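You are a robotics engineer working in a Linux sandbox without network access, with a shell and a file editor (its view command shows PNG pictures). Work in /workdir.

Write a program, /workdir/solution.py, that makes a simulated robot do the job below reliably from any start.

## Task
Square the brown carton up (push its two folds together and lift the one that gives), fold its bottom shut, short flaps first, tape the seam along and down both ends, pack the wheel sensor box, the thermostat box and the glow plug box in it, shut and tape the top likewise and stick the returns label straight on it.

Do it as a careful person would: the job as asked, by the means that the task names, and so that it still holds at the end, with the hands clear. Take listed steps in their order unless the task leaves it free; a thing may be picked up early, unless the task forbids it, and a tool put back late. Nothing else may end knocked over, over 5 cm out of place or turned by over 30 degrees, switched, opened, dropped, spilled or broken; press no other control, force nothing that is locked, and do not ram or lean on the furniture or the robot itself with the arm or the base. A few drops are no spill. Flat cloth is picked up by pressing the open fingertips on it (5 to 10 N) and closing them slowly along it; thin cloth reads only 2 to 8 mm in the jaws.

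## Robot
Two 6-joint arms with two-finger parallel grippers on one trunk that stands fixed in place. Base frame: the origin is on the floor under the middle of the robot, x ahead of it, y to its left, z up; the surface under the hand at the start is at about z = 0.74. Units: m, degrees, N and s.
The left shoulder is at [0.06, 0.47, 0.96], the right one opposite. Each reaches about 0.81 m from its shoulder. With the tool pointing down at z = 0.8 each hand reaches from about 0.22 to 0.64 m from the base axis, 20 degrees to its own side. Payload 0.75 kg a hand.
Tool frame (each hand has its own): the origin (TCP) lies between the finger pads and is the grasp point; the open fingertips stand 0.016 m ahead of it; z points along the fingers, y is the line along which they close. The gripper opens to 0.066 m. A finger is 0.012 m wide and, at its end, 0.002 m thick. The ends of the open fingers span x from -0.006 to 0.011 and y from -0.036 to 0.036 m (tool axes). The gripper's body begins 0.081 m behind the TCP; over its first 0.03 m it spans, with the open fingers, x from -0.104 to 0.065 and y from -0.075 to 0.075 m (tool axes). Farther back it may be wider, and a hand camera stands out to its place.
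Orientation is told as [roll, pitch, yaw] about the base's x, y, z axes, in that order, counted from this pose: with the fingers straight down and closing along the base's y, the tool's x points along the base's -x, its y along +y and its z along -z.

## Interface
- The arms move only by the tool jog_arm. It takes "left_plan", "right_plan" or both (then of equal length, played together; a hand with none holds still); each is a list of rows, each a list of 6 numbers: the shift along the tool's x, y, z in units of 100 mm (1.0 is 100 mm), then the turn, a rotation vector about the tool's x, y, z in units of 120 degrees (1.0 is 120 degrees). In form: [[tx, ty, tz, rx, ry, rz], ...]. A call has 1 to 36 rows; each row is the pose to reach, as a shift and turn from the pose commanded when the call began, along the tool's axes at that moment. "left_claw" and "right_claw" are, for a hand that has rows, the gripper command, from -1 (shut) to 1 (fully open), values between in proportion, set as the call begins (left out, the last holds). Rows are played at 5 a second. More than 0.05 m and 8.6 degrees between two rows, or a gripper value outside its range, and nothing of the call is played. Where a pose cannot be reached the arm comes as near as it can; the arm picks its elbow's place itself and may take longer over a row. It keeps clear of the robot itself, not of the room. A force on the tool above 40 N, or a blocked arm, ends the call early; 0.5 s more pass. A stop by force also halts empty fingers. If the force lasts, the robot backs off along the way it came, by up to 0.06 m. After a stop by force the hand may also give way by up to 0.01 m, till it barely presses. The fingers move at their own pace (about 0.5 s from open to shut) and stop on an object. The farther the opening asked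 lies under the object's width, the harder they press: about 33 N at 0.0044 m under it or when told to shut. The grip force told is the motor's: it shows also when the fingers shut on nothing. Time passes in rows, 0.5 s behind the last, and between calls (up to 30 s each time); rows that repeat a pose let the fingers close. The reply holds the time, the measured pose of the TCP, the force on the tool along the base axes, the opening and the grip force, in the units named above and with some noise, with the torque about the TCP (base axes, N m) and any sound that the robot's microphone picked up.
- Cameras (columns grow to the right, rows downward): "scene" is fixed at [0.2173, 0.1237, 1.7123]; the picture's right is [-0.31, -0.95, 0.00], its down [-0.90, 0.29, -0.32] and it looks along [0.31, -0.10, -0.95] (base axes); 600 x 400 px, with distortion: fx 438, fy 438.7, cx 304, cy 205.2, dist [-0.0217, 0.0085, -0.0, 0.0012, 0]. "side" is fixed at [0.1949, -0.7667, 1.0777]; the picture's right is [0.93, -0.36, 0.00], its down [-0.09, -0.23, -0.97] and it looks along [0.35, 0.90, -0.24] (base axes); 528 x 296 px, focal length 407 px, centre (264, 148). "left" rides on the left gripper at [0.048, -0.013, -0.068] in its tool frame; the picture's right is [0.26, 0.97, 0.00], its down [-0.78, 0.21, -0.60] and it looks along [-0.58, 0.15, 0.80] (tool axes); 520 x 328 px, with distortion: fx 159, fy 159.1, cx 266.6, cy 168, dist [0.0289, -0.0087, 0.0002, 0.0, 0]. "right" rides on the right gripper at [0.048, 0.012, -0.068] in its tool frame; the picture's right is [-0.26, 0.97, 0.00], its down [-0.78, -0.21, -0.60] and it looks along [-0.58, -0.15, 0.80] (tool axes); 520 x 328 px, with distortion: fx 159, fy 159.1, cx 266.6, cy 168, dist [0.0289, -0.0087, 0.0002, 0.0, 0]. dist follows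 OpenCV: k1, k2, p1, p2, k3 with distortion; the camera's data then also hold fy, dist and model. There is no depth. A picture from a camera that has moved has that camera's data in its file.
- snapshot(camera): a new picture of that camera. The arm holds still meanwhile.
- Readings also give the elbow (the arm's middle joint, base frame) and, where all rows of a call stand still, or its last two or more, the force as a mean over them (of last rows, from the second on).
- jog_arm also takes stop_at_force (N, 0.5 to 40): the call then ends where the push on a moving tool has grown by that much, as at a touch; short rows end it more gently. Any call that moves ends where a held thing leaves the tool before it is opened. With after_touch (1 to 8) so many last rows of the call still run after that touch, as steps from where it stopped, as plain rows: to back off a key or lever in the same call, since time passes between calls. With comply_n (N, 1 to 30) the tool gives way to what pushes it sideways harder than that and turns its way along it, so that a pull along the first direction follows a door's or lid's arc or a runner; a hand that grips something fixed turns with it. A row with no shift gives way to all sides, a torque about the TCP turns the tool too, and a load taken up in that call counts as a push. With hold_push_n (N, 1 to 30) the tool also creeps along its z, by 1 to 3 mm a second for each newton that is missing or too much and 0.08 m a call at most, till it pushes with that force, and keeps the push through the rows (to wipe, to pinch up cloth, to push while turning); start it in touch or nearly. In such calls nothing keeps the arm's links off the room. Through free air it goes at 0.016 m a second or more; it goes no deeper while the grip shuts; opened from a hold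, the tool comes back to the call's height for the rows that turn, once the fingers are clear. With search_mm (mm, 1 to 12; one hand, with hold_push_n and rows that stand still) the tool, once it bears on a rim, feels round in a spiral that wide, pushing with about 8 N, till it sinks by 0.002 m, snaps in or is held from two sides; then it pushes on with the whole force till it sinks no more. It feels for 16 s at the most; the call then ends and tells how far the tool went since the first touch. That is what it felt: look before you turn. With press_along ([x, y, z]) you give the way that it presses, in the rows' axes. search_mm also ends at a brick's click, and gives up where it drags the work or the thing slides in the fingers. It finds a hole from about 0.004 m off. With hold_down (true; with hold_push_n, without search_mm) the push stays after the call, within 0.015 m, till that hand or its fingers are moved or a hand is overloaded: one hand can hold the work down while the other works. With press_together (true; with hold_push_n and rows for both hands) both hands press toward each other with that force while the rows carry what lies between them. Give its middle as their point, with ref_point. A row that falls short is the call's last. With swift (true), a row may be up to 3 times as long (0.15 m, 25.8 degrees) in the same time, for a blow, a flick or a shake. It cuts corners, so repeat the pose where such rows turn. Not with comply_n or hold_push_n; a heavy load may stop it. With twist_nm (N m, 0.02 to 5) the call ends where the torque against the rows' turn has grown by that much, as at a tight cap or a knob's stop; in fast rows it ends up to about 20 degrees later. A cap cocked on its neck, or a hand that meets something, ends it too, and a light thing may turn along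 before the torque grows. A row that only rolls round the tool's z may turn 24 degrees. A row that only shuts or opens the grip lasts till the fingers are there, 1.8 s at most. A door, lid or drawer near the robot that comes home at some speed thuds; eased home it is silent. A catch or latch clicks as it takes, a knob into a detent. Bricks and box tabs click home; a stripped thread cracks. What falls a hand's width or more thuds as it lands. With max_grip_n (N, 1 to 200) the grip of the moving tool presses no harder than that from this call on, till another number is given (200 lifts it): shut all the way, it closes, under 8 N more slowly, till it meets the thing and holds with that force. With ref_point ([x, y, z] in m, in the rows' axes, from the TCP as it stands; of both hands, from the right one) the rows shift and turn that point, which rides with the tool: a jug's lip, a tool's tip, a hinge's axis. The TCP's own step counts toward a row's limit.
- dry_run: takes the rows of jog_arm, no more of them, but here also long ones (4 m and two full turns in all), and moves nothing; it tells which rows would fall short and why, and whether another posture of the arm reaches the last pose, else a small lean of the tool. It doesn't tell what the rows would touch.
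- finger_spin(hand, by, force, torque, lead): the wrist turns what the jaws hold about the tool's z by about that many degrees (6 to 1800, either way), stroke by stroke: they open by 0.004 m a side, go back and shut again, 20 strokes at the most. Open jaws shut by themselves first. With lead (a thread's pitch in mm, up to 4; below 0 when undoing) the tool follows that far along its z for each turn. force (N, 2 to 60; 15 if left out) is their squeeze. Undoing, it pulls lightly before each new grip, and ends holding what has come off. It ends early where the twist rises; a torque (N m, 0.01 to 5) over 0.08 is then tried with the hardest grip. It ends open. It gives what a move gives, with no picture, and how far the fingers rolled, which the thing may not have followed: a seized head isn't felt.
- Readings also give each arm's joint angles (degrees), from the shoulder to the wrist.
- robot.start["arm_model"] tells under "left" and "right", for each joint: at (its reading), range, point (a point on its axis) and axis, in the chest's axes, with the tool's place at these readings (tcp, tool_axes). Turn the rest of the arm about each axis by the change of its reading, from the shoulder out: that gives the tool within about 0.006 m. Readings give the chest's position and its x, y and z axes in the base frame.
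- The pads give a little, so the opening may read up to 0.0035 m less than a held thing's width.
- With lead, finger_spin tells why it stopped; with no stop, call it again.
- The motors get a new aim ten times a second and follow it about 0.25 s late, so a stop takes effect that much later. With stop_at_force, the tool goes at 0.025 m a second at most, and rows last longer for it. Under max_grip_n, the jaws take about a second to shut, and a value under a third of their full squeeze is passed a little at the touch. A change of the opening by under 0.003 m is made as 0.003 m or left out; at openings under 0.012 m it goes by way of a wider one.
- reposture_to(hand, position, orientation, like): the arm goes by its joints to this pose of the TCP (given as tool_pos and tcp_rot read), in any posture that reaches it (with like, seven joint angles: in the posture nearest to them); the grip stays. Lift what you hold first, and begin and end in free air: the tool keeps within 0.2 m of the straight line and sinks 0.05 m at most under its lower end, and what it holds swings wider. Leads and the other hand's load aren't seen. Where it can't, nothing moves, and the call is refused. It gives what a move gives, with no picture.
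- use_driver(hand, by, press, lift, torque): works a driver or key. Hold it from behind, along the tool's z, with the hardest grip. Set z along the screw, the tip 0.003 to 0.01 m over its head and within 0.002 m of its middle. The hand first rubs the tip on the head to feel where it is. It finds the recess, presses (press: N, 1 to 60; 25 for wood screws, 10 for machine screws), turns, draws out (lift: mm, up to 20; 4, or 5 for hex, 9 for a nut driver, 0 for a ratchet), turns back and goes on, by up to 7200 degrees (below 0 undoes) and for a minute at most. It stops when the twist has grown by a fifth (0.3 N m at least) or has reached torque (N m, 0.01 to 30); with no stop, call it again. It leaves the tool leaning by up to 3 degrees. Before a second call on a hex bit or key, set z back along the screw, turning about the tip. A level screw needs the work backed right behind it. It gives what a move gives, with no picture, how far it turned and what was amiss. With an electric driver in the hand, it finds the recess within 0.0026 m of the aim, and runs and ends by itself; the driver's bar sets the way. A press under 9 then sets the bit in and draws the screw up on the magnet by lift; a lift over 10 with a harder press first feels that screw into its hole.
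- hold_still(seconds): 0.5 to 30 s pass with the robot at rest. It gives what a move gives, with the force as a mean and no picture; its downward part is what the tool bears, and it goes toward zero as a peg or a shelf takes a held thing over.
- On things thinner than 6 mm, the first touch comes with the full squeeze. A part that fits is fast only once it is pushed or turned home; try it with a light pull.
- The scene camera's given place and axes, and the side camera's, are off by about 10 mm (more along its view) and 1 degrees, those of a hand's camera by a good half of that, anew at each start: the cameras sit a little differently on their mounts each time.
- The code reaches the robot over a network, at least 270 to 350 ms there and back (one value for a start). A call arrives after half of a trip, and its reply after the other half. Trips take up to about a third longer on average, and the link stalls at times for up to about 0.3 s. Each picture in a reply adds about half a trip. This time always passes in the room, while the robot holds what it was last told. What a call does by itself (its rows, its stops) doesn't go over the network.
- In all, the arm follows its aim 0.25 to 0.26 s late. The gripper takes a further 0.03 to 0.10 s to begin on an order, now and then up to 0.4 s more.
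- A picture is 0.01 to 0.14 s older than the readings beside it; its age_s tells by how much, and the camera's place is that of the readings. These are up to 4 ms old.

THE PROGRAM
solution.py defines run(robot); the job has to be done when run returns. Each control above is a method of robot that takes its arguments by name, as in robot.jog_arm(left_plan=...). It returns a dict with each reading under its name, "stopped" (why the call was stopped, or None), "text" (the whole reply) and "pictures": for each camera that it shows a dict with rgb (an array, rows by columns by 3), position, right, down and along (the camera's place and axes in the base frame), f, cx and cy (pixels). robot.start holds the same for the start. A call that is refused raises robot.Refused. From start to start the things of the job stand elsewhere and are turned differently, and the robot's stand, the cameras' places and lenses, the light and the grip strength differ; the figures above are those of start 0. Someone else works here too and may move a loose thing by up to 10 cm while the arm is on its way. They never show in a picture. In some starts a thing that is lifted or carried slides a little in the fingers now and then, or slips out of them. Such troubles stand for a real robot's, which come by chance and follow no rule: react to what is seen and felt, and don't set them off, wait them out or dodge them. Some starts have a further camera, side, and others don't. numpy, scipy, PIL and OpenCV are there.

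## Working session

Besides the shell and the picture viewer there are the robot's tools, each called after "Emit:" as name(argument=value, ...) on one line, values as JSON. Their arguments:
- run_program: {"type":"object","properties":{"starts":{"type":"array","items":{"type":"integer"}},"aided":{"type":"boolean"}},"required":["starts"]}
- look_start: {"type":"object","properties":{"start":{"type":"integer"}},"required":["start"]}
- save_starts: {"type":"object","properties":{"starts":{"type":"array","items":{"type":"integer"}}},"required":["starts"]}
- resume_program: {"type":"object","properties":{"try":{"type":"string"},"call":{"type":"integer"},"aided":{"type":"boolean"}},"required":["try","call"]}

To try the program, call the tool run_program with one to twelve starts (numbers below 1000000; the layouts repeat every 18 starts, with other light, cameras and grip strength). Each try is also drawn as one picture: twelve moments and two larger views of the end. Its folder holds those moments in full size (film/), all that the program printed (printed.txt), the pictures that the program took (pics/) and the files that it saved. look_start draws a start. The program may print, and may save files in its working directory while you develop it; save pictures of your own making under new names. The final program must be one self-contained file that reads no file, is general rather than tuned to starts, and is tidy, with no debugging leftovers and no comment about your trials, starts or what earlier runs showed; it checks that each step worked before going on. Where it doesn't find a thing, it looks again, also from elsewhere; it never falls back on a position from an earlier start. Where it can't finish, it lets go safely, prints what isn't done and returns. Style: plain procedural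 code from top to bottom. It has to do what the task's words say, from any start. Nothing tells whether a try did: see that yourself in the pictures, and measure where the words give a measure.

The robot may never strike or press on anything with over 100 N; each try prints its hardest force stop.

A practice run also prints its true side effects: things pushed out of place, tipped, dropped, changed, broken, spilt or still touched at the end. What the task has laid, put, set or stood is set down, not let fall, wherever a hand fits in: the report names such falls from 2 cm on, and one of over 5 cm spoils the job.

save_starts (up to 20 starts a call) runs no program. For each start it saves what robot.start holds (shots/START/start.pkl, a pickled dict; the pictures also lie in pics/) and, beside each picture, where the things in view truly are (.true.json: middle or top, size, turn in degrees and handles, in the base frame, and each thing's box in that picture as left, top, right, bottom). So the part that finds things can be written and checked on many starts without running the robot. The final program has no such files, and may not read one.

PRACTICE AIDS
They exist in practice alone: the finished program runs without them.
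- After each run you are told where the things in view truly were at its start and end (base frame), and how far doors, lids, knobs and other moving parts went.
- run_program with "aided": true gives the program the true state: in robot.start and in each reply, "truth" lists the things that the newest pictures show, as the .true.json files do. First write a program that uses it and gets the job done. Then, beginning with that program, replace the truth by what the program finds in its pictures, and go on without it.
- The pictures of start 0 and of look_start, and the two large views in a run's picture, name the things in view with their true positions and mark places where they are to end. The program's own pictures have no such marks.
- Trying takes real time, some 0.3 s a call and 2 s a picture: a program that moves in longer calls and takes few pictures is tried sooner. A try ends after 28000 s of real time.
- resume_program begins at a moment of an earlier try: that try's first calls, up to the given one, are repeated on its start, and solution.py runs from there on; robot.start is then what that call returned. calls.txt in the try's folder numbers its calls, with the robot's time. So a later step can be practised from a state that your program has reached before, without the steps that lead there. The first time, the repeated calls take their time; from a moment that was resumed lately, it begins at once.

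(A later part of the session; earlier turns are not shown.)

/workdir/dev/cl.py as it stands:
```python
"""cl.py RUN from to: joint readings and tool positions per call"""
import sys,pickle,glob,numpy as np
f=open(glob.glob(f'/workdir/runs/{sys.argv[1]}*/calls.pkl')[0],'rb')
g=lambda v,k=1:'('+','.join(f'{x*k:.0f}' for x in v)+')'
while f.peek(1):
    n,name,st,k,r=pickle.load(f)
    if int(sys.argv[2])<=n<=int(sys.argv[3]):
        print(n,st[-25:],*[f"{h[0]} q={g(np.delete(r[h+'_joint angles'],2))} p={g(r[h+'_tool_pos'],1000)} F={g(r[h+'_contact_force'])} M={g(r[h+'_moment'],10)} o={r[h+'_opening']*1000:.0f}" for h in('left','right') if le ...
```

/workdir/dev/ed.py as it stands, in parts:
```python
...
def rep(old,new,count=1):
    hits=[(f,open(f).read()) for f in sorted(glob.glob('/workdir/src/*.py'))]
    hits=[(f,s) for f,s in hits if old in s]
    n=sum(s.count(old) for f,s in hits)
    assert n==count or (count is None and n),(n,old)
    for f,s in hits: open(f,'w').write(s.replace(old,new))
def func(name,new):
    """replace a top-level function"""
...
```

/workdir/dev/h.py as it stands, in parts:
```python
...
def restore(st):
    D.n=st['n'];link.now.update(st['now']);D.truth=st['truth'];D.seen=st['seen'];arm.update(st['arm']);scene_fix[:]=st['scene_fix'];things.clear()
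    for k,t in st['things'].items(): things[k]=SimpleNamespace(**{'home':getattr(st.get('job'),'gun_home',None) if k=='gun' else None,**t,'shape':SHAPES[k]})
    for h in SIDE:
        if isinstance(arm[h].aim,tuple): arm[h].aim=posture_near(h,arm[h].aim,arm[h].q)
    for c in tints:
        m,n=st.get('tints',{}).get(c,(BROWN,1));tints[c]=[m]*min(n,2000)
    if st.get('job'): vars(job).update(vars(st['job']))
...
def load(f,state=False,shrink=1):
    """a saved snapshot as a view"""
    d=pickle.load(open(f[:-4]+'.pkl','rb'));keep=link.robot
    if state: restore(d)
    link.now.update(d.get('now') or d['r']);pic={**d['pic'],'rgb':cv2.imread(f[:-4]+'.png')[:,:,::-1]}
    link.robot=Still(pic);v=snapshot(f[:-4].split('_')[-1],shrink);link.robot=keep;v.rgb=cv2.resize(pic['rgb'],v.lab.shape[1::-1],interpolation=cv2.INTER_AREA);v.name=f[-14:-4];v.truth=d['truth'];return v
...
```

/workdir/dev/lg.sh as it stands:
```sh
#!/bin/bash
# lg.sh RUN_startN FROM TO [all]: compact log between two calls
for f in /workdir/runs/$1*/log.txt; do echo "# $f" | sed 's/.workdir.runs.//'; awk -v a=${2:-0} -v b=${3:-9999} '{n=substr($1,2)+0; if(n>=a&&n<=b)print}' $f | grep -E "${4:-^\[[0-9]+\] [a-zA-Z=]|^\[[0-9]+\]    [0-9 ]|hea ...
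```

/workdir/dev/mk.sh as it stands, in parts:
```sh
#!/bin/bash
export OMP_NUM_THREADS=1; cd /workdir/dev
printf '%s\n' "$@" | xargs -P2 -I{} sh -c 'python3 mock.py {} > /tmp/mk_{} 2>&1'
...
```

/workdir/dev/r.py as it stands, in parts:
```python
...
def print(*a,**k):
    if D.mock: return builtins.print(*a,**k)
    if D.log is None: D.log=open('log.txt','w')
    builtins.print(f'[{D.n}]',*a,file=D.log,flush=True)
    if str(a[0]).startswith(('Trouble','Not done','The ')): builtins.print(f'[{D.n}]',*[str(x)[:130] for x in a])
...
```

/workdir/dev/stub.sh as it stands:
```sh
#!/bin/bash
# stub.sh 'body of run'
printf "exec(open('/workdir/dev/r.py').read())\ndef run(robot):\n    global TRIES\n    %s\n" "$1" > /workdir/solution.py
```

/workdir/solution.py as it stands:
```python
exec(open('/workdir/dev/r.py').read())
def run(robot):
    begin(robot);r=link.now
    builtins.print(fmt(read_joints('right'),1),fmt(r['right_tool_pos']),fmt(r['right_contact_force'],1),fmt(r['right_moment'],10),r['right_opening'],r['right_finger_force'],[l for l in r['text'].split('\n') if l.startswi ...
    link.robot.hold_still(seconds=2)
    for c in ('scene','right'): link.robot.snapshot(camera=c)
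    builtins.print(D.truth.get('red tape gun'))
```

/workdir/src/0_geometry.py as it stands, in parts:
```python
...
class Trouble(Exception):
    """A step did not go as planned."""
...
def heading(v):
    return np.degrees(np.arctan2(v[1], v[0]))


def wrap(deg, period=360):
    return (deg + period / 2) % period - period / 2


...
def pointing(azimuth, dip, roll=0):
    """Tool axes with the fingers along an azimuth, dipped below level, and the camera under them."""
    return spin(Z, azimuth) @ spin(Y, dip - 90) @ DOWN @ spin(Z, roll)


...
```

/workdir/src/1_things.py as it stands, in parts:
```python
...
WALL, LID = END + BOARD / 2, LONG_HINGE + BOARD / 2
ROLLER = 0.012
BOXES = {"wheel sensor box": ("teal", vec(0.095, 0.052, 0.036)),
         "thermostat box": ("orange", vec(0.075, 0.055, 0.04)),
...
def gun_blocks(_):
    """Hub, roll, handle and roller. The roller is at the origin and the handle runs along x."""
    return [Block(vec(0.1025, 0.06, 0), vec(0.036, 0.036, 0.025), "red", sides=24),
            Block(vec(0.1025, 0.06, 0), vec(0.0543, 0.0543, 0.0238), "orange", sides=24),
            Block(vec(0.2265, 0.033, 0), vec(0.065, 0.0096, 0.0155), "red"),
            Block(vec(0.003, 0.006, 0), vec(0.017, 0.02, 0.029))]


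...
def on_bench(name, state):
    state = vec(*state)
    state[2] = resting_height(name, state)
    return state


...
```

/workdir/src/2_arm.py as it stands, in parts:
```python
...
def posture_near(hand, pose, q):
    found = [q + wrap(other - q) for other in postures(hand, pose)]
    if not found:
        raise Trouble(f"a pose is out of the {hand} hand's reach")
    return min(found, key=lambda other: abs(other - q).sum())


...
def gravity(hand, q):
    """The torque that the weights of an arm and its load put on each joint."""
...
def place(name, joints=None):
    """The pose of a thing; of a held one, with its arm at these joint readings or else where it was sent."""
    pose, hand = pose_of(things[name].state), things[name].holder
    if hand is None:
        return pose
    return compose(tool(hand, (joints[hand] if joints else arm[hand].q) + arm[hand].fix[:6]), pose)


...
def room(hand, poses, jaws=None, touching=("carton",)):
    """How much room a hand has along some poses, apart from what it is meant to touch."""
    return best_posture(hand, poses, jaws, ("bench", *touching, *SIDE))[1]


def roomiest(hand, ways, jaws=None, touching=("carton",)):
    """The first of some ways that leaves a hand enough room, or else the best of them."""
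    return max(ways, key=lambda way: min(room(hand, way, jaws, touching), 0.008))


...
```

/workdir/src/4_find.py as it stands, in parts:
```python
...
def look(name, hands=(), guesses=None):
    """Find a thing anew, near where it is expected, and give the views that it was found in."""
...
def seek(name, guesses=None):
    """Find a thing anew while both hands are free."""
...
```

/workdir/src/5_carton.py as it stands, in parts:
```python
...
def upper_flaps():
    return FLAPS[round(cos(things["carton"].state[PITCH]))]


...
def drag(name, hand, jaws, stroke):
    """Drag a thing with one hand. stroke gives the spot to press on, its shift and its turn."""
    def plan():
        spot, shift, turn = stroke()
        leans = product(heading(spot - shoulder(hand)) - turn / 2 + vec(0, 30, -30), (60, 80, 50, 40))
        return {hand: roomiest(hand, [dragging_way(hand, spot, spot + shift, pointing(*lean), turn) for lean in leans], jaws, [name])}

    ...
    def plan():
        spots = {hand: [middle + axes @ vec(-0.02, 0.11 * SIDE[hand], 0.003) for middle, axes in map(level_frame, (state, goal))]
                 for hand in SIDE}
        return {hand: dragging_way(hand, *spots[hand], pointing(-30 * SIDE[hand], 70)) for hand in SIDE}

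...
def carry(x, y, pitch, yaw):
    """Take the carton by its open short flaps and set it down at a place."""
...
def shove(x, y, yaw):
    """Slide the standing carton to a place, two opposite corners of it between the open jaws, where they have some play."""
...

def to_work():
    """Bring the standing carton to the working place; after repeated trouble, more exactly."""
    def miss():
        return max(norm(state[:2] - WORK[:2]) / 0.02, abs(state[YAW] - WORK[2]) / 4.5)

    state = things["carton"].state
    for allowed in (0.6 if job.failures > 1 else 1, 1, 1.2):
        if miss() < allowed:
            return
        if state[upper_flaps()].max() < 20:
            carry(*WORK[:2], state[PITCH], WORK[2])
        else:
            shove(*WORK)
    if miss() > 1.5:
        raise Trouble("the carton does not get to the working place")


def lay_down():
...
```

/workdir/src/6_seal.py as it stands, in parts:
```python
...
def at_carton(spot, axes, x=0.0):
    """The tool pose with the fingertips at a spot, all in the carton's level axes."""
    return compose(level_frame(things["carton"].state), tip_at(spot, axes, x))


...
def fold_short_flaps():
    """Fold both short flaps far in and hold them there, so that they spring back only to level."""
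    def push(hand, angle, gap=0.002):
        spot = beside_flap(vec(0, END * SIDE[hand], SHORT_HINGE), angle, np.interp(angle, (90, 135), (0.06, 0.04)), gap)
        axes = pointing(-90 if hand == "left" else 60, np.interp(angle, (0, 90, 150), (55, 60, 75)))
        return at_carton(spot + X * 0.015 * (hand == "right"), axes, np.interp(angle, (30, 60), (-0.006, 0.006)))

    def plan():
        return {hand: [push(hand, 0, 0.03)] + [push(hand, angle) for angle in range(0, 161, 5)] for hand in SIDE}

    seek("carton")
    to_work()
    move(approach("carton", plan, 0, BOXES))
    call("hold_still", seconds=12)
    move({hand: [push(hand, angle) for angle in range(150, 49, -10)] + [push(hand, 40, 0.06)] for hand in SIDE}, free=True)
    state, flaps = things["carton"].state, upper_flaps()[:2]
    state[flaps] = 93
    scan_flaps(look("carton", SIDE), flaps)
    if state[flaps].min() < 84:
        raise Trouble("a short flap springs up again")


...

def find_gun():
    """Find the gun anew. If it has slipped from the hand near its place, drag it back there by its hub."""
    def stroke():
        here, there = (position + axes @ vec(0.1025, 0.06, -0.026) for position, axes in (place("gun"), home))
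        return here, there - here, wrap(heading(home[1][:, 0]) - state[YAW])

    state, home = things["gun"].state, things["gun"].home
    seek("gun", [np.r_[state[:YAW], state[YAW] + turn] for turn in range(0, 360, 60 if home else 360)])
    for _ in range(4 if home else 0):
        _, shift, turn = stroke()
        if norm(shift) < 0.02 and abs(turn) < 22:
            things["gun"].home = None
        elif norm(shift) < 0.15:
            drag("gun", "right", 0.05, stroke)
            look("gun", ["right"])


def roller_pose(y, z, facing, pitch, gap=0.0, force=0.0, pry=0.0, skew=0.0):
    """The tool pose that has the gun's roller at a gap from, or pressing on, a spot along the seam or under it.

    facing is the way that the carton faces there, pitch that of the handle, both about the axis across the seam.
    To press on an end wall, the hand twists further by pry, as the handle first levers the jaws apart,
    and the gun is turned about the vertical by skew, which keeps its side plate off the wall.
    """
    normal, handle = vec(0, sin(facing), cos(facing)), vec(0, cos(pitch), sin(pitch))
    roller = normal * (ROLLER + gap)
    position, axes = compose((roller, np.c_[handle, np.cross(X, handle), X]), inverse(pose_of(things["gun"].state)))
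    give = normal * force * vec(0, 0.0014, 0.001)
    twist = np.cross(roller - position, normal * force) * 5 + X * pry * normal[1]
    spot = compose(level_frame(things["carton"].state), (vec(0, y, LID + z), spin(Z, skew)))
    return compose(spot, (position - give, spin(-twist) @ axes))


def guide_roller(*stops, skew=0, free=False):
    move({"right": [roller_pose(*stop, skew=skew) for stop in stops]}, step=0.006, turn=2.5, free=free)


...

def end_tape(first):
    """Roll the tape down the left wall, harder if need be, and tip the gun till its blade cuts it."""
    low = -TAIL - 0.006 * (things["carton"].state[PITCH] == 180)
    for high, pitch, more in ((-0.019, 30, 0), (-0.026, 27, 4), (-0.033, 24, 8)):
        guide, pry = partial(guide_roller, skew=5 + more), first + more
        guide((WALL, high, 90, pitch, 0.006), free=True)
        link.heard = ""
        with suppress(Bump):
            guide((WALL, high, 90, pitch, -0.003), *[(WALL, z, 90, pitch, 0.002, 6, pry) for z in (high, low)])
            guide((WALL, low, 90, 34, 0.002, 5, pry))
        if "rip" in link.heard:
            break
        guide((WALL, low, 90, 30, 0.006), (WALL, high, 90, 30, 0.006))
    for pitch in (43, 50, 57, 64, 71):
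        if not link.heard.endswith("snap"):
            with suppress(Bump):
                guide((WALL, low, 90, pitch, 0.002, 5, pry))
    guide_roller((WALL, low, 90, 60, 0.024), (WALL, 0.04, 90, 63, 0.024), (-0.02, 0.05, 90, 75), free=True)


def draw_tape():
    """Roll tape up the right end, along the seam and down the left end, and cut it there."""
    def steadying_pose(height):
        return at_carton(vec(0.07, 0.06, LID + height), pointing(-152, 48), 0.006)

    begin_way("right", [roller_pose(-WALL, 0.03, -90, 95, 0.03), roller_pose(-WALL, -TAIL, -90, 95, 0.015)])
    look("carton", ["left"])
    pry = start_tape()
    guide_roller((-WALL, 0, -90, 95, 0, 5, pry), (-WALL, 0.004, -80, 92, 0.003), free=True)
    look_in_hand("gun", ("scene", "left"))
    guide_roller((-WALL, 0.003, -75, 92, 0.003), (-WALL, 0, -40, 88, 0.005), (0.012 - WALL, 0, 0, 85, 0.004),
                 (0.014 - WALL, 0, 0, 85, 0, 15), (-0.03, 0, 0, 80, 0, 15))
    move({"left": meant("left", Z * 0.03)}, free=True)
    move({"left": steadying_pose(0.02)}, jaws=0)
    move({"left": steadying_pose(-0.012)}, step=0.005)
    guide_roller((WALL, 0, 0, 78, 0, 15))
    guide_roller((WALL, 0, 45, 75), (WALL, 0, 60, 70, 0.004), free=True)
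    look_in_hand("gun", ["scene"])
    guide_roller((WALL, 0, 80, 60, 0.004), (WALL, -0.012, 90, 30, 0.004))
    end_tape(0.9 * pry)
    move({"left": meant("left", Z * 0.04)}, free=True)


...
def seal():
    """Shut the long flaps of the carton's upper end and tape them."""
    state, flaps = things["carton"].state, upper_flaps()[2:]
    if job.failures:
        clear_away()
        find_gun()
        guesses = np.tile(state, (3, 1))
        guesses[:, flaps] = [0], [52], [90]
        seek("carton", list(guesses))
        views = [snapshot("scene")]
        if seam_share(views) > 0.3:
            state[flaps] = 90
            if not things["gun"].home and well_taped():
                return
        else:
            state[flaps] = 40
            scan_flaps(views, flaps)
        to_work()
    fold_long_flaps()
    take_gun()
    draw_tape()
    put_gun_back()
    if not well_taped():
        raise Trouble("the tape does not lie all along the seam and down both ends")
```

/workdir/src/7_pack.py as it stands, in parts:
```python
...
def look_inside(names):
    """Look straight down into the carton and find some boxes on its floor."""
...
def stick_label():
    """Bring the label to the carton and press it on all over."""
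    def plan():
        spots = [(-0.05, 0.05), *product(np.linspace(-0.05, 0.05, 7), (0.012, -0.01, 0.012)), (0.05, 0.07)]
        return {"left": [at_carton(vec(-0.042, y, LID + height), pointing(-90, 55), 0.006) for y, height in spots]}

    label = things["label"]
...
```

```bash
cd /workdir; grep -n "put_gun_back" runs/126_start319/log.txt | tail -9 | cut -c1-100; a=$(grep "put_gun_back" runs/126_start319/log.txt | tail -8 | head -1 | sed 's/^\[\([0-9]*\)\].*/\1/'); python3 dev/cl.py 126_start319 $a $((a+7)); grep -h "left the tool" runs/1[012]*/log.txt | grep "gun\|tape" | grep -v Trouble | cut -c1-150; dev/lg.sh 126_start317 436 470 | cut -c1-160
```

```text
176:[214]   . seal:276>put_gun_back:126>set_jaws:370 rF=(-14,-2,1) o=44.6
177:[215]   . seal:276>put_gun_back:127 rF=(-2,0,-5) o=44.6
391:[444]   . seal:276>put_gun_back:119>travel:361>swing:183 rF=(9,3,-8) o=21.8
392:[445]   . seal:276>put_gun_back:120>swing:183 rF=(-0,1,3) o=21.8
393:[446]   . seal:276>put_gun_back:122>swing:183 rF=(-8,-2,-1) o=21.8
394:[447]   . seal:276>put_gun_back:122>swing:180
395:[448]   . seal:276>put_gun_back:122>swing:183 rF=(-14,-2,1) o=21.8
396:[449]   . seal:276>put_gun_back:126>set_jaws:370 rF=(-0,-0,3) o=44.9
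397:[450]   . seal:276>put_gun_back:127 rF=(-0,0,-4) o=44.9
215 seal:276>put_gun_back:127 r q=(11,54,49,-0,78,-74) p=(615,-360,821) F=(-2,0,-5) M=(0,-2,-0) o=45
218 ll_taped:249>set_jaws:370 l q=(35,37,60,44,76,-79) p=(437,36,982) F=(1,0,-4) M=(-1,-0,1) o=66
219 :249>travel:361>swing:183 l q=(58,20,85,2,65,14) p=(312,60,945) F=(5,-9,-1) M=(-2,-1,0) o=66
220 ll_taped:249>set_jaws:370 r q=(11,54,49,-0,78,-74) p=(615,-360,822) F=(-1,-0,-4) M=(0,-2,0) o=66
221 :249>travel:361>swing:183 r q=(29,43,47,9,93,-104) p=(518,-184,942) F=(1,1,-4) M=(0,-2,-0) o=66
[536]   . seal:272>put_gun_back:120>swing:183 rF=(2,0,1) o=0.0 stopped in row 7 (right hand): the held thing left the tool; the commanded pose is now 
[440]   . seal:274>take_gun:108>swing:183 rF=(1,0,-2) o=0.0 stopped in row 6 (right hand): the held thing left the tool; the commanded pose is now the
# 126_start317/log.txt
[440] . seal:274>take_gun:108>swing:183 rF=(1,0,-2) o=0.0 stopped in row 6 (right hand): the held thing left the tool; the commanded pose is now the measured on
[440] raised at seal:274>take_gun:108>swing:183
[440] == cp t440 t=1189
[444] state (428,-58,792) 0 360 37 88 90/90/90/90 | true (426,-59,792) 0 360 38 88 91/90/90/90
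[444] Trouble while shutting and taping the top: stopped in row 6 (right hand): the held thing left the tool; the commanded pose is now the measured one.
[451] gun s 0.83 (461,-427,769) 48 | true-est (-2,-0,0) yaw -0 tilt 0 11s
[455] gun sr 0.86 (462,-427,769) 48 | true-est (-3,-0,0) yaw -0 tilt 0
[458] gun sr 0.88 (510,-421,769) 75 | true-est (-1,0,0) yaw -1 tilt 0
[459] carton s 0.89 (428,-59,792) 0 360 37 88 90/90/53/52 | true (426,-59,792) 0 360 38 88 ?/89/53/53
[460] scan (428,-59,792) 0 360 37 88 90/90/54/54 | true (426,-59,792) 0 360 38 88 ?/89/53/53
[467] carton slr 0.84 (429,-59,792) 0 360 37 88 90/90/53/52 | true (426,-59,792) 0 360 38 88 91/89/53/53
```

```bash
cd /workdir; cat dev/ed.py; python3 - <<'E'
import sys;sys.path.insert(0,'/workdir/dev')
from ed import *
rep('''ROLLER = 0.012
''','''ROLLER, ROLL, HUB = 0.012, 0.0543, vec(0.1025, 0.06, 0)
''')
rep('''    return [Block(vec(0.1025, 0.06, 0), vec(0.036, 0.036, 0.025), "red", sides=24),
            Block(vec(0.1025, 0.06, 0), vec(0.0543, 0.0543, 0.0238), "orange", sides=24),''','''    return [Block(HUB, vec(0.036, 0.036, 0.025), "red", sides=24),
            Block(HUB, vec(ROLL, ROLL, 0.0238), "orange", sides=24),''')
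func('''def find_gun():
    """Find the gun anew. If it has slipped from the hand near its place, tip it flat and drag it back by its hub."""
    def guesses(turns):
        return [on_bench("gun", [*state[:3], *tilt, state[YAW] + turn]) for tilt in ((180, 0), (90, 7), (0, 0)) for turn in turns]

    def stroke():
        here, there = (position + axes @ HUB for position, axes in (place("gun"), home))
        if state[PITCH]:
            return here + Z * ROLL, place("gun")[1][:, 2] * 0.07, 0
        return here + Z * 0.026, there - here, wrap(heading(home[1][:, 0]) - state[YAW])

    state, home = things["gun"].state, things["gun"].home
    seek("gun", home and guesses(range(0, 360, 60)))
    for _ in range(5 if home else 0):
        _, shift, turn = stroke()
        if norm(shift) < 0.02 and abs(turn) < 22:
            things["gun"].home = None
        elif norm(shift) < 0.15:
            drag("gun", "right", 0.01 if state[PITCH] else 0.05, stroke)
            look("gun", ["right"], guesses([0]))
''')
rep('''    roller = normal * (ROLLER + gap)
''','''    roller = normal * (ROLLER + gap + 0.023 * abs(sin(skew)))
''')
func('''def end_tape(first):
    """Roll the tape down the left wall, harder if need be, and tip the gun till its blade cuts it."""
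    def bearable(skew):
        pose = roller_pose(WALL, -0.019, 90, 30, 0.004, skew=skew)
        return abs(gravity("right", posture_near("right", pose, arm["right"].q))[1]) < 12.7

    low, least = -TAIL - 0.006 * (things["carton"].state[PITCH] == 180), next(filter(bearable, range(5, 12)), 12)
    guide_roller((WALL, 0, 80, 60, 0.003), (WALL, -0.012, 90, 30, 0.004), skew=least)
    for high, pitch, more in ((-0.019, 30, 0), (-0.026, 27, 4), (-0.033, 24, 8)):
        guide, pry = partial(guide_roller, skew=least + more), first + more
        guide((WALL, high, 90, pitch, 0.004), free=True)
        link.heard = ""
        with suppress(Bump):
            guide((WALL, high, 90, pitch, -0.005), *[(WALL, z, 90, pitch, 0, 6, pry) for z in (high, low)])
            guide((WALL, low, 90, 34, 0, 5, pry))
        if "rip" in link.heard:
            break
        guide((WALL, low, 90, 30, 0.004), (WALL, high, 90, 30, 0.004))
    for pitch in (43, 50, 57, 64, 71):
        if not link.heard.endswith("snap"):
            with suppress(Bump):
                guide((WALL, low, 90, pitch, 0, 5, pry))
    guide((WALL, low, 90, 60, 0.022), (WALL, 0.04, 90, 63, 0.022), (-0.02, 0.05, 90, 75), free=True)
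''')
rep('''    guide_roller((WALL, 0, 80, 60, 0.004), (WALL, -0.012, 90, 30, 0.004))
    end_tape''','''    end_tape''')
func('''def to_work():
    """Bring the standing carton to the working place: more exactly while it can be carried, or after repeated trouble."""
    def miss():
        return max(norm(state[:2] - WORK[:2]) / 0.02, abs(state[YAW] - WORK[2]) / 4.5)

    state = things["carton"].state
    is_open = state[upper_flaps()].max() < 20
    for allowed in (0.65 if is_open or job.failures > 1 else 1, 1, 1.2):
        if miss() < allowed:
            return
        if is_open:
            carry(*WORK[:2], state[PITCH], WORK[2])
        else:
            shove(*WORK)
    if miss() > 1.5:
        raise Trouble("the carton does not get to the working place")
''')
rep('''    if job.failures:
        seek("carton")
        to_work()
        look_inside(BOXES)
''','''    seek("carton")
    to_work()
    look_inside(BOXES)
''')
rep('''        return {"left": [at_carton(vec(-0.042, y, LID + height), pointing(-90, 55), 0.006) for y, height in spots]}
''','''        ways = [[at_carton(vec(-0.042, y, LID + z), pointing(-90, dip), 0.006) for y, z in spots] for dip in (55, 50, 45)]
        return {"left": roomiest("left", ways, 0.03, ("carton", "label"))}
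''')
rep('''        seek("carton")
        seek("label",''','''        seek("carton")
        to_work()
        seek("label",''')
E
cat dev/mk.sh; dev/mk.sh 0 3 6 2>&1 | tail -8 | cut -c1-200
```

```text
import glob
def rep(old,new,count=1):
    hits=[(f,open(f).read()) for f in sorted(glob.glob('/workdir/src/*.py'))]
    hits=[(f,s) for f,s in hits if old in s]
    n=sum(s.count(old) for f,s in hits)
    assert n==count or (count is None and n),(n,old)
    for f,s in hits: open(f,'w').write(s.replace(old,new))
def func(name,new):
    """replace a top-level function"""
    import re
    for f in sorted(glob.glob('/workdir/src/*.py')):
        s=open(f).read();m=re.search(rf'^def {name}\(.*?(?=^\n\n\S|\Z)',s,re.S|re.M)
        if m:
            open(f,'w').write(s[:m.start()]+(new.strip('\n')+'\n'+s[m.end():] if new else s[m.end()+2:]));return
    raise KeyError(name)
#!/bin/bash
export OMP_NUM_THREADS=1; cd /workdir/dev
printf '%s\n' "$@" | xargs -P2 -I{} sh -c 'python3 mock.py {} > /tmp/mk_{} 2>&1'
python3 - "$@" <<'PY'
import sys
G={}
for i in sys.argv[1:]:
    G.setdefault('\n'.join(l[:150] for l in open('/tmp/mk_'+i).read().splitlines()[1:] if not l.startswith(('pin','tape','Not done','calls')))[-1500:].replace('The carton is packed, taped and labelled.','OK'),[]).append(i)
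for k,v in G.items(): print('--',*v,k)
PY
-- 0 3 6 OKTraceback (most recent call last):
  File "<stdin>", line 9, in <module>
TypeError: func() missing 1 required positional argument: 'new'
```

```bash
cd /workdir; python3 - <<'E'
import sys;sys.path.insert(0,'/workdir/dev')
from ed import *
func('find_gun','''def find_gun():
    """Find the gun anew. If it has slipped from the hand near its place, tip it flat and drag it back by its hub."""
    def guesses(turns):
        return [on_bench("gun", [*state[:3], *tilt, state[YAW] + turn]) for tilt in ((180, 0), (90, 7), (0, 0)) for turn in turns]

    def stroke():
        here, there = (position + axes @ HUB for position, axes in (place("gun"), home))
        if state[PITCH]:
            return here + Z * ROLL, place("gun")[1][:, 2] * 0.07, 0
        return here + Z * 0.026, there - here, wrap(heading(home[1][:, 0]) - state[YAW])

    state, home = things["gun"].state, things["gun"].home
    seek("gun", home and guesses(range(0, 360, 60)))
    for _ in range(5 if home else 0):
        _, shift, turn = stroke()
        if norm(shift) < 0.02 and abs(turn) < 22:
            things["gun"].home = None
        elif norm(shift) < 0.15:
            drag("gun", "right", 0.01 if state[PITCH] else 0.05, stroke)
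            look("gun", ["right"], guesses([0]))
''')
rep('''    roller = normal * (ROLLER + gap)
''','''    roller = normal * (ROLLER + gap + 0.023 * abs(sin(skew)))
''')
func('end_tape','''def end_tape(first):
    """Roll the tape down the left wall, harder if need be, and tip the gun till its blade cuts it.

    The gun is skewed at least so far that the stretched arm can lift it again.
    """
    def bearable(skew):
        pose = roller_pose(WALL, -0.019, 90, 30, 0.004, skew=skew)
        return abs(gravity("right", posture_near("right", pose, arm["right"].q))[1]) < 12.7

    low, least = -TAIL - 0.006 * (things["carton"].state[PITCH] == 180), next(filter(bearable, range(5, 12)), 12)
    guide_roller((WALL, 0, 80, 60, 0.003), (WALL, -0.012, 90, 30, 0.004), skew=least)
    for high, pitch, more in ((-0.019, 30, 0), (-0.026, 27, 4), (-0.033, 24, 8)):
        guide, pry = partial(guide_roller, skew=least + more), first + more
        guide((WALL, high, 90, pitch, 0.004), free=True)
        link.heard = ""
        with suppress(Bump):
            guide((WALL, high, 90, pitch, -0.005), *[(WALL, z, 90, pitch, 0, 6, pry) for z in (high, low)])
            guide((WALL, low, 90, 34, 0, 5, pry))
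        if "rip" in link.heard:
            break
        guide((WALL, low, 90, 30, 0.004), (WALL, high, 90, 30, 0.004))
    for pitch in (43, 50, 57, 64, 71):
        if not link.heard.endswith("snap"):
            with suppress(Bump):
                guide((WALL, low, 90, pitch, 0, 5, pry))
    guide((WALL, low, 90, 60, 0.022), (WALL, 0.04, 90, 63, 0.022), (-0.02, 0.05, 90, 75), free=True)
''')
rep('''    guide_roller((WALL, 0, 80, 60, 0.004), (WALL, -0.012, 90, 30, 0.004))
    end_tape''','''    end_tape''')
func('to_work','''def to_work():
    """Bring the standing carton to the working place: more exactly while it can be carried, or after repeated trouble."""
    def miss():
        return max(norm(state[:2] - WORK[:2]) / 0.02, abs(state[YAW] - WORK[2]) / 4.5)

    state = things["carton"].state
    is_open = state[upper_flaps()].max() < 20
    for allowed in (0.65 if is_open or job.failures > 1 else 1, 1, 1.2):
        if miss() < allowed:
            return
        if is_open:
            carry(*WORK[:2], state[PITCH], WORK[2])
        else:
            shove(*WORK)
    if miss() > 1.5:
        raise Trouble("the carton does not get to the working place")
''')
rep('''    if job.failures:
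        seek("carton")
        to_work()
        look_inside(BOXES)
''','''    seek("carton")
    to_work()
    look_inside(BOXES)
''')
rep('''        return {"left": [at_carton(vec(-0.042, y, LID + height), pointing(-90, 55), 0.006) for y, height in spots]}
''','''        ways = [[at_carton(vec(-0.042, y, LID + z), pointing(-90, dip), 0.006) for y, z in spots] for dip in (55, 50, 45)]
        return {"left": roomiest("left", ways, 0.03, ("carton", "label"))}
''')
E
dev/mk.sh 0 3 6 2>&1 | tail -8 | cut -c1-200
cat > /tmp/lw.py <<'E'
exec(open('/workdir/dev/h.py').read())
sn=sorted(glob.glob('/workdir/runs/126_start313/s*_right.pkl'))
for f in sn[::-1]:
    st=pickle.load(open(f,'rb'))
    if st['things']['label']['holder']: break
restore(st);s=things['carton'].state
class Stop(Exception):pass
def approach(name,plan,jaws,t=()):
    w=plan();R.extend(room(h,x,jaws,(name,*t)) for h,x in w.items());raise Stop
set_jaws=lambda *a,**k:0
_lay=lay_label
for yaw in (32,38.5,45):
  for x in (.405,.433,.46,.475):
    print(yaw,x,end=': ')
    for y in (-.09,-.075,-.06,-.045,-.03,-.015):
        s[[0,1,YAW]]=x,y,yaw;R=[]
        with suppress(Stop): _lay()
        lay_label=lambda:0;keep=things['label'].state.copy()
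        with suppress(Stop): stick_label()
        things['label'].state[:]=keep
        print(''.join('+' if r>0 else '~' if r>-.004 else '-' for r in R),end=' ')
    print()
E
python3 /tmp/lw.py
```

```text
-- 0 3 6 OK
32 0.405: +++ +++ +++ +++ +++ +++ 
32 0.433: +++ +++ +++ +++ +++ +++ 
32 0.46: +-+ +++ +++ +++ +++ +++ 
32 0.475: +-- +++ +++ +++ +++ +++ 
38.5 0.405: +++ +++ +++ +++ +++ +++ 
38.5 0.433: +++ +++ +++ +++ +++ +++ 
38.5 0.46: +-+ +++ +++ +++ +++ +++ 
38.5 0.475: +-- +++ +++ +++ +++ +++ 
45 0.405: +++ +++ +++ +++ +++ +++ 
45 0.433: +++ +++ +++ +++ +++ +++ 
45 0.46: +-- +++ +++ +++ +++ +++ 
45 0.475: +-- +-+ +++ +++ +++ +++ 
```

```bash
cd /workdir; python3 - <<'E'
import sys;sys.path.insert(0,'/workdir/dev')
from ed import *
rep('def to_work():','def to_work(leeway=1.0):')
rep('''abs(state[YAW] - WORK[2]) / 4.5)
''','''abs(state[YAW] - WORK[2]) / 4.5) / leeway
''')
rep('''        seek("carton")
        seek("label",''','''        seek("carton")
        to_work(1.6)
        seek("label",''')
E
dev/mk.sh 0 7 2>&1 | tail -8 | cut -c1-200; dev/stub.sh 'go(robot,tries=5)'
```

```text
-- 0 7 OK
```

Emit:
run_program(starts=[400,401,403,268,321,322,323,324,325,326,327,328], aided=true)

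```text
start 400: the program ran to its end; ended at 1311 s after 497 calls; force stops 0; side effects: none; picture: runs/130_start400/film.png
truly, at the start (base frame, m): brown carton middle [0.48, 0.065, 0.742], turned -90.0 degrees; wheel sensor box middle [0.359, 0.312, 0.758], turned -43.0 degrees; brown carton inside top [0.435, 0.065, 0.828], turned -90.0 degrees; thermostat box middle [0.645, 0.322, 0.76], turned -175.0 degrees; glow plug box middle [0.538, 0.305, 0.754], turned 118.0 degrees; returns label middle [0.405, -0.33, 0.815], turned -90.0 degrees; brown carton back bottom flap middle [0.386, -0.105, 0.752], turned to 0.0 degrees (shut 90.0, open 0.0); brown carton back wall middle [0.48, -0.105, 0.752], turned to 178.0 degrees (shut 90.0, open 0.0); brown carton front bottom flap middle [0.386, 0.065, 0.742], turned to 0.0 degrees (shut 90.0, open 0.0); brown carton left bottom flap middle [0.39, 0.1, 0.749], turned to 0.0 degrees (shut 90.0, open 0.0); brown carton left wall middle [0.48, 0.1, 0.749], turned to 2.0 degrees (shut 90.0, open 0.0); brown carton back top flap middle [0.574, -0.105, 0.752], turned to 0.0 degrees (shut 90.0, open 0.0); label feeder middle [0.431, -0.33, 0.777], turned -90.0 degrees; brown carton right top flap middle [0.57, -0.14, 0.745], turned to -0.0 degrees (shut 90.0, open 0.0); brown carton left top flap middle [0.57, 0.1, 0.749], turned to 0.0 degrees (shut 90.0, open 0.0); brown carton front top flap middle [0.574, 0.065, 0.742], turned to 0.0 degrees (shut 90.0, open 0.0)
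truly, at the end (base frame, m): brown carton middle [0.504, 0.003, 0.792], turned -52.0 degrees; returns label middle [0.402, -0.081, 0.845], turned -144.0 degrees; label feeder middle [0.431, -0.33, 0.777], turned -90.0 degrees; brown carton back wall middle [0.37, -0.107, 0.792], turned to 91.9 degrees (shut 90.0, open 0.0)
truly, parts that move: brown carton back bottom flap turns from 90 (shut) to 0 (open) degrees: 0 at the start, -0.6 to 90.3 on the way, 90 at the end; brown carton back wall turns from 90 (shut) to 0 (open) degrees: 178 at the start, 45 to 178 on the way, 91.9 at the end; brown carton front bottom flap turns from 90 (shut) to 0 (open) degrees: 0 at the start, -0.6 to 90.3 on the way, 90 at the end; brown carton left bottom flap turns from 90 (shut) to 0 (open) degrees: 0 at the start, -1.2 to 152.2 on the way, 89.7 at the end; brown carton left wall turns from 90 (shut) to 0 (open) degrees: 2 at the start, 2 to 135 on the way, 88.1 at the end; brown carton back top flap turns from 90 (shut) to 0 (open) degrees: 0 at the start, -3.3 to 90.3 on the way, 90.2 at the end; brown carton right top flap turns from 90 (shut) to 0 (open) degrees: -0 at the start, -0.6 to 146.9 on the way, 89.9 at the end; brown carton left top flap turns from 90 (shut) to 0 (open) degrees: 0 at the start, -0.3 to 152.7 on the way, 92.9 at the end
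[338] Trouble while packing the glow plug box: stopped in row 10 (left hand): the held thing left the tool; the commanded pose is now th
[497] The carton is packed, taped and labelled.

start 401: the program ran to its end; ended at 1369 s after 508 calls; force stops 0; side effects: none; picture: runs/130_start401/film.png
truly, at the start (base frame, m): brown carton middle [0.48, 0.065, 0.742], turned -90.0 degrees; wheel sensor box middle [0.377, 0.348, 0.758], turned -92.0 degrees; brown carton inside top [0.435, 0.065, 0.828], turned -90.0 degrees; thermostat box middle [0.494, 0.237, 0.76], turned -141.0 degrees; glow plug box middle [0.607, 0.357, 0.754], turned -140.0 degrees; returns label middle [0.405, -0.33, 0.815], turned -90.0 degrees; brown carton back bottom flap middle [0.386, -0.105, 0.752], turned to 0.0 degrees (shut 90.0, open 0.0); brown carton front bottom flap middle [0.386, 0.065, 0.742], turned to 0.0 degrees (shut 90.0, open 0.0); brown carton right bottom flap middle [0.39, -0.14, 0.745], turned to -0.0 degrees (shut 90.0, open 0.0); brown carton left bottom flap middle [0.39, 0.1, 0.749], turned to 0.0 degrees (shut 90.0, open 0.0); brown carton back wall middle [0.48, -0.105, 0.752], turned to 178.0 degrees (shut 90.0, open 0.0); brown carton left wall middle [0.48, 0.1, 0.749], turned to 2.0 degrees (shut 90.0, open 0.0); brown carton back top flap middle [0.574, -0.105, 0.752], turned to 0.0 degrees (shut 90.0, open 0.0); brown carton right top flap middle [0.57, -0.14, 0.745], turned to -0.0 degrees (shut 90.0, open 0.0); brown carton front top flap middle [0.574, 0.065, 0.742], turned to 0.0 degrees (shut 90.0, open 0.0); brown carton left top flap middle [0.57, 0.1, 0.749], turned to 0.0 degrees (shut 90.0, open 0.0)
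truly, at the end (base frame, m): brown carton middle [0.494, -0.002, 0.792], turned -50.0 degrees; wheel sensor box middle [0.38, -0.093, 0.765], turned 130.0 degrees; brown carton inside top [0.427, -0.057, 0.748], turned -50.0 degrees; thermostat box middle [0.469, -0.018, 0.765], turned 130.0 degrees; glow plug box middle [0.425, -0.059, 0.761], turned 130.0 degrees; returns label middle [0.397, -0.09, 0.846], turned -141.0 degrees; label feeder middle [0.431, -0.33, 0.777], turned -90.0 degrees; brown carton back wall middle [0.364, -0.117, 0.792], turned to 91.9 degrees (shut 90.0, open 0.0); brown carton back top flap middle [0.397, -0.089, 0.843], turned to 90.1 degrees (shut 90.0, open 0.0)
truly, parts that move: brown carton back bottom flap turns from 90 (shut) to 0 (open) degrees: 0 at the start, 0 to 90.3 on the way, 90 at the end; brown carton front bottom flap turns from 90 (shut) to 0 (open) degrees: 0 at the start, 0 to 90.3 on the way, 90 at the end; brown carton right bottom flap turns from 90 (shut) to 0 (open) degrees: -0 at the start, -1.6 to 146.5 on the way, 89.7 at the end; brown carton left bottom flap turns from 90 (shut) to 0 (open) degrees: 0 at the start, -1.7 to 153.3 on the way, 89.7 at the end; brown carton back wall turns from 90 (shut) to 0 (open) degrees: 178 at the start, 45.5 to 178 on the way, 91.9 at the end; brown carton left wall turns from 90 (shut) to 0 (open) degrees: 2 at the start, 2 to 134.5 on the way, 88.1 at the end; brown carton back top flap turns from 90 (shut) to 0 (open) degrees: 0 at the start, -3.4 to 90.3 on the way, 90.1 at the end; brown carton right top flap turns from 90 (shut) to 0 (open) degrees: -0 at the start, -1.4 to 146.6 on the way, 89.9 at the end
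[508] The carton is packed, taped and labelled.

start 403: the program ran to its end; ended at 1421 s after 526 calls; force stops 0; side effects: none; picture: runs/130_start403/film.png
truly, at the start (base frame, m): brown carton middle [0.455, 0.062, 0.742], turned -83.0 degrees; wheel sensor box middle [0.353, 0.289, 0.758], turned 137.0 degrees; brown carton inside top [0.41, 0.056, 0.828], turned -83.0 degrees; thermostat box middle [0.455, 0.259, 0.76], turned -87.0 degrees; glow plug box middle [0.413, 0.416, 0.754], turned 74.0 degrees; returns label middle [0.31, -0.367, 0.815], turned -94.0 degrees; brown carton front bottom flap middle [0.362, 0.05, 0.742], turned to 0.0 degrees (shut 90.0, open 0.0); brown carton left bottom flap middle [0.361, 0.085, 0.749], turned to 0.0 degrees (shut 90.0, open 0.0); brown carton back bottom flap middle [0.382, -0.119, 0.752], turned to 0.0 degrees (shut 90.0, open 0.0); brown carton right bottom flap middle [0.391, -0.153, 0.745], turned to -0.0 degrees (shut 90.0, open 0.0); brown carton left wall middle [0.45, 0.096, 0.749], turned to 2.0 degrees (shut 90.0, open 0.0); brown carton back wall middle [0.476, -0.107, 0.752], turned to 178.0 degrees (shut 90.0, open 0.0); brown carton left top flap middle [0.54, 0.107, 0.749], turned to 0.0 degrees (shut 90.0, open 0.0); brown carton front top flap middle [0.548, 0.073, 0.742], turned to 0.0 degrees (shut 90.0, open 0.0); brown carton back top flap middle [0.569, -0.096, 0.752], turned to 0.0 degrees (shut 90.0, open 0.0)
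truly, at the end (base frame, m): brown carton middle [0.497, 0.004, 0.792], turned -51.0 degrees; glow plug box middle [0.43, -0.053, 0.761], turned -50.0 degrees; returns label middle [0.399, -0.082, 0.845], turned -141.0 degrees; label feeder middle [0.336, -0.368, 0.777], turned -94.0 degrees; red tape gun middle [0.525, -0.442, 0.769], turned -105.0 degrees; brown carton back wall middle [0.366, -0.11, 0.792], turned to 92.2 degrees (shut 90.0, open 0.0); brown carton back top flap middle [0.4, -0.083, 0.843], turned to 90.2 degrees (shut 90.0, open 0.0)
truly, parts that move: brown carton front bottom flap turns from 90 (shut) to 0 (open) degrees: 0 at the start, 0 to 90.3 on the way, 90 at the end; brown carton left bottom flap turns from 90 (shut) to 0 (open) degrees: 0 at the start, -0.8 to 151.3 on the way, 89.7 at the end; brown carton back bottom flap turns from 90 (shut) to 0 (open) degrees: 0 at the start, 0 to 90.3 on the way, 90 at the end; brown carton right bottom flap turns from 90 (shut) to 0 (open) degrees: -0 at the start, -0 to 147.1 on the way, 89.7 at the end; brown carton left wall turns from 90 (shut) to 0 (open) degrees: 2 at the start, 2 to 134.4 on the way, 87.8 at the end; brown carton back wall turns from 90 (shut) to 0 (open) degrees: 178 at the start, 45.6 to 178 on the way, 92.2 at the end; brown carton left top flap turns from 90 (shut) to 0 (open) degrees: 0 at the start, -0.3 to 150.8 on the way, 91.7 at the end; brown carton front top flap turns from 90 (shut) to 0 (open) degrees: 0 at the start, -0.6 to 90.3 on the way, 90.2 at the end
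[338] Trouble while packing the glow plug box: the jaws get no proper grip.
[526] The carton is packed, taped and labelled.

start 268: the program ran to its end; ended at 1379 s after 503 calls; force stops 0; side effects: none; picture: runs/130_start268/film.png
truly, at the start (base frame, m): wheel sensor box middle [0.377, 0.229, 0.758], turned 0.0 degrees; brown carton inside top [0.435, 0.065, 0.828], turned -90.0 degrees; thermostat box middle [0.437, 0.324, 0.76], turned -152.0 degrees; glow plug box middle [0.59, 0.281, 0.754], turned -174.0 degrees; returns label middle [0.405, -0.33, 0.815], turned -90.0 degrees; brown carton left bottom flap middle [0.39, 0.1, 0.749], turned to 0.0 degrees (shut 90.0, open 0.0); brown carton back bottom flap middle [0.386, -0.105, 0.752], turned to 0.0 degrees (shut 90.0, open 0.0); brown carton front bottom flap middle [0.386, 0.065, 0.742], turned to 0.0 degrees (shut 90.0, open 0.0); brown carton left wall middle [0.48, 0.1, 0.749], turned to 2.0 degrees (shut 90.0, open 0.0); brown carton back wall middle [0.48, -0.105, 0.752], turned to 178.0 degrees (shut 90.0, open 0.0); brown carton left top flap middle [0.57, 0.1, 0.749], turned to 0.0 degrees (shut 90.0, open 0.0); brown carton front top flap middle [0.574, 0.065, 0.742], turned to 0.0 degrees (shut 90.0, open 0.0); brown carton back top flap middle [0.574, -0.105, 0.752], turned to 0.0 degrees (shut 90.0, open 0.0); label feeder middle [0.431, -0.33, 0.777], turned -90.0 degrees; brown carton right top flap middle [0.57, -0.14, 0.745], turned to -0.0 degrees (shut 90.0, open 0.0)
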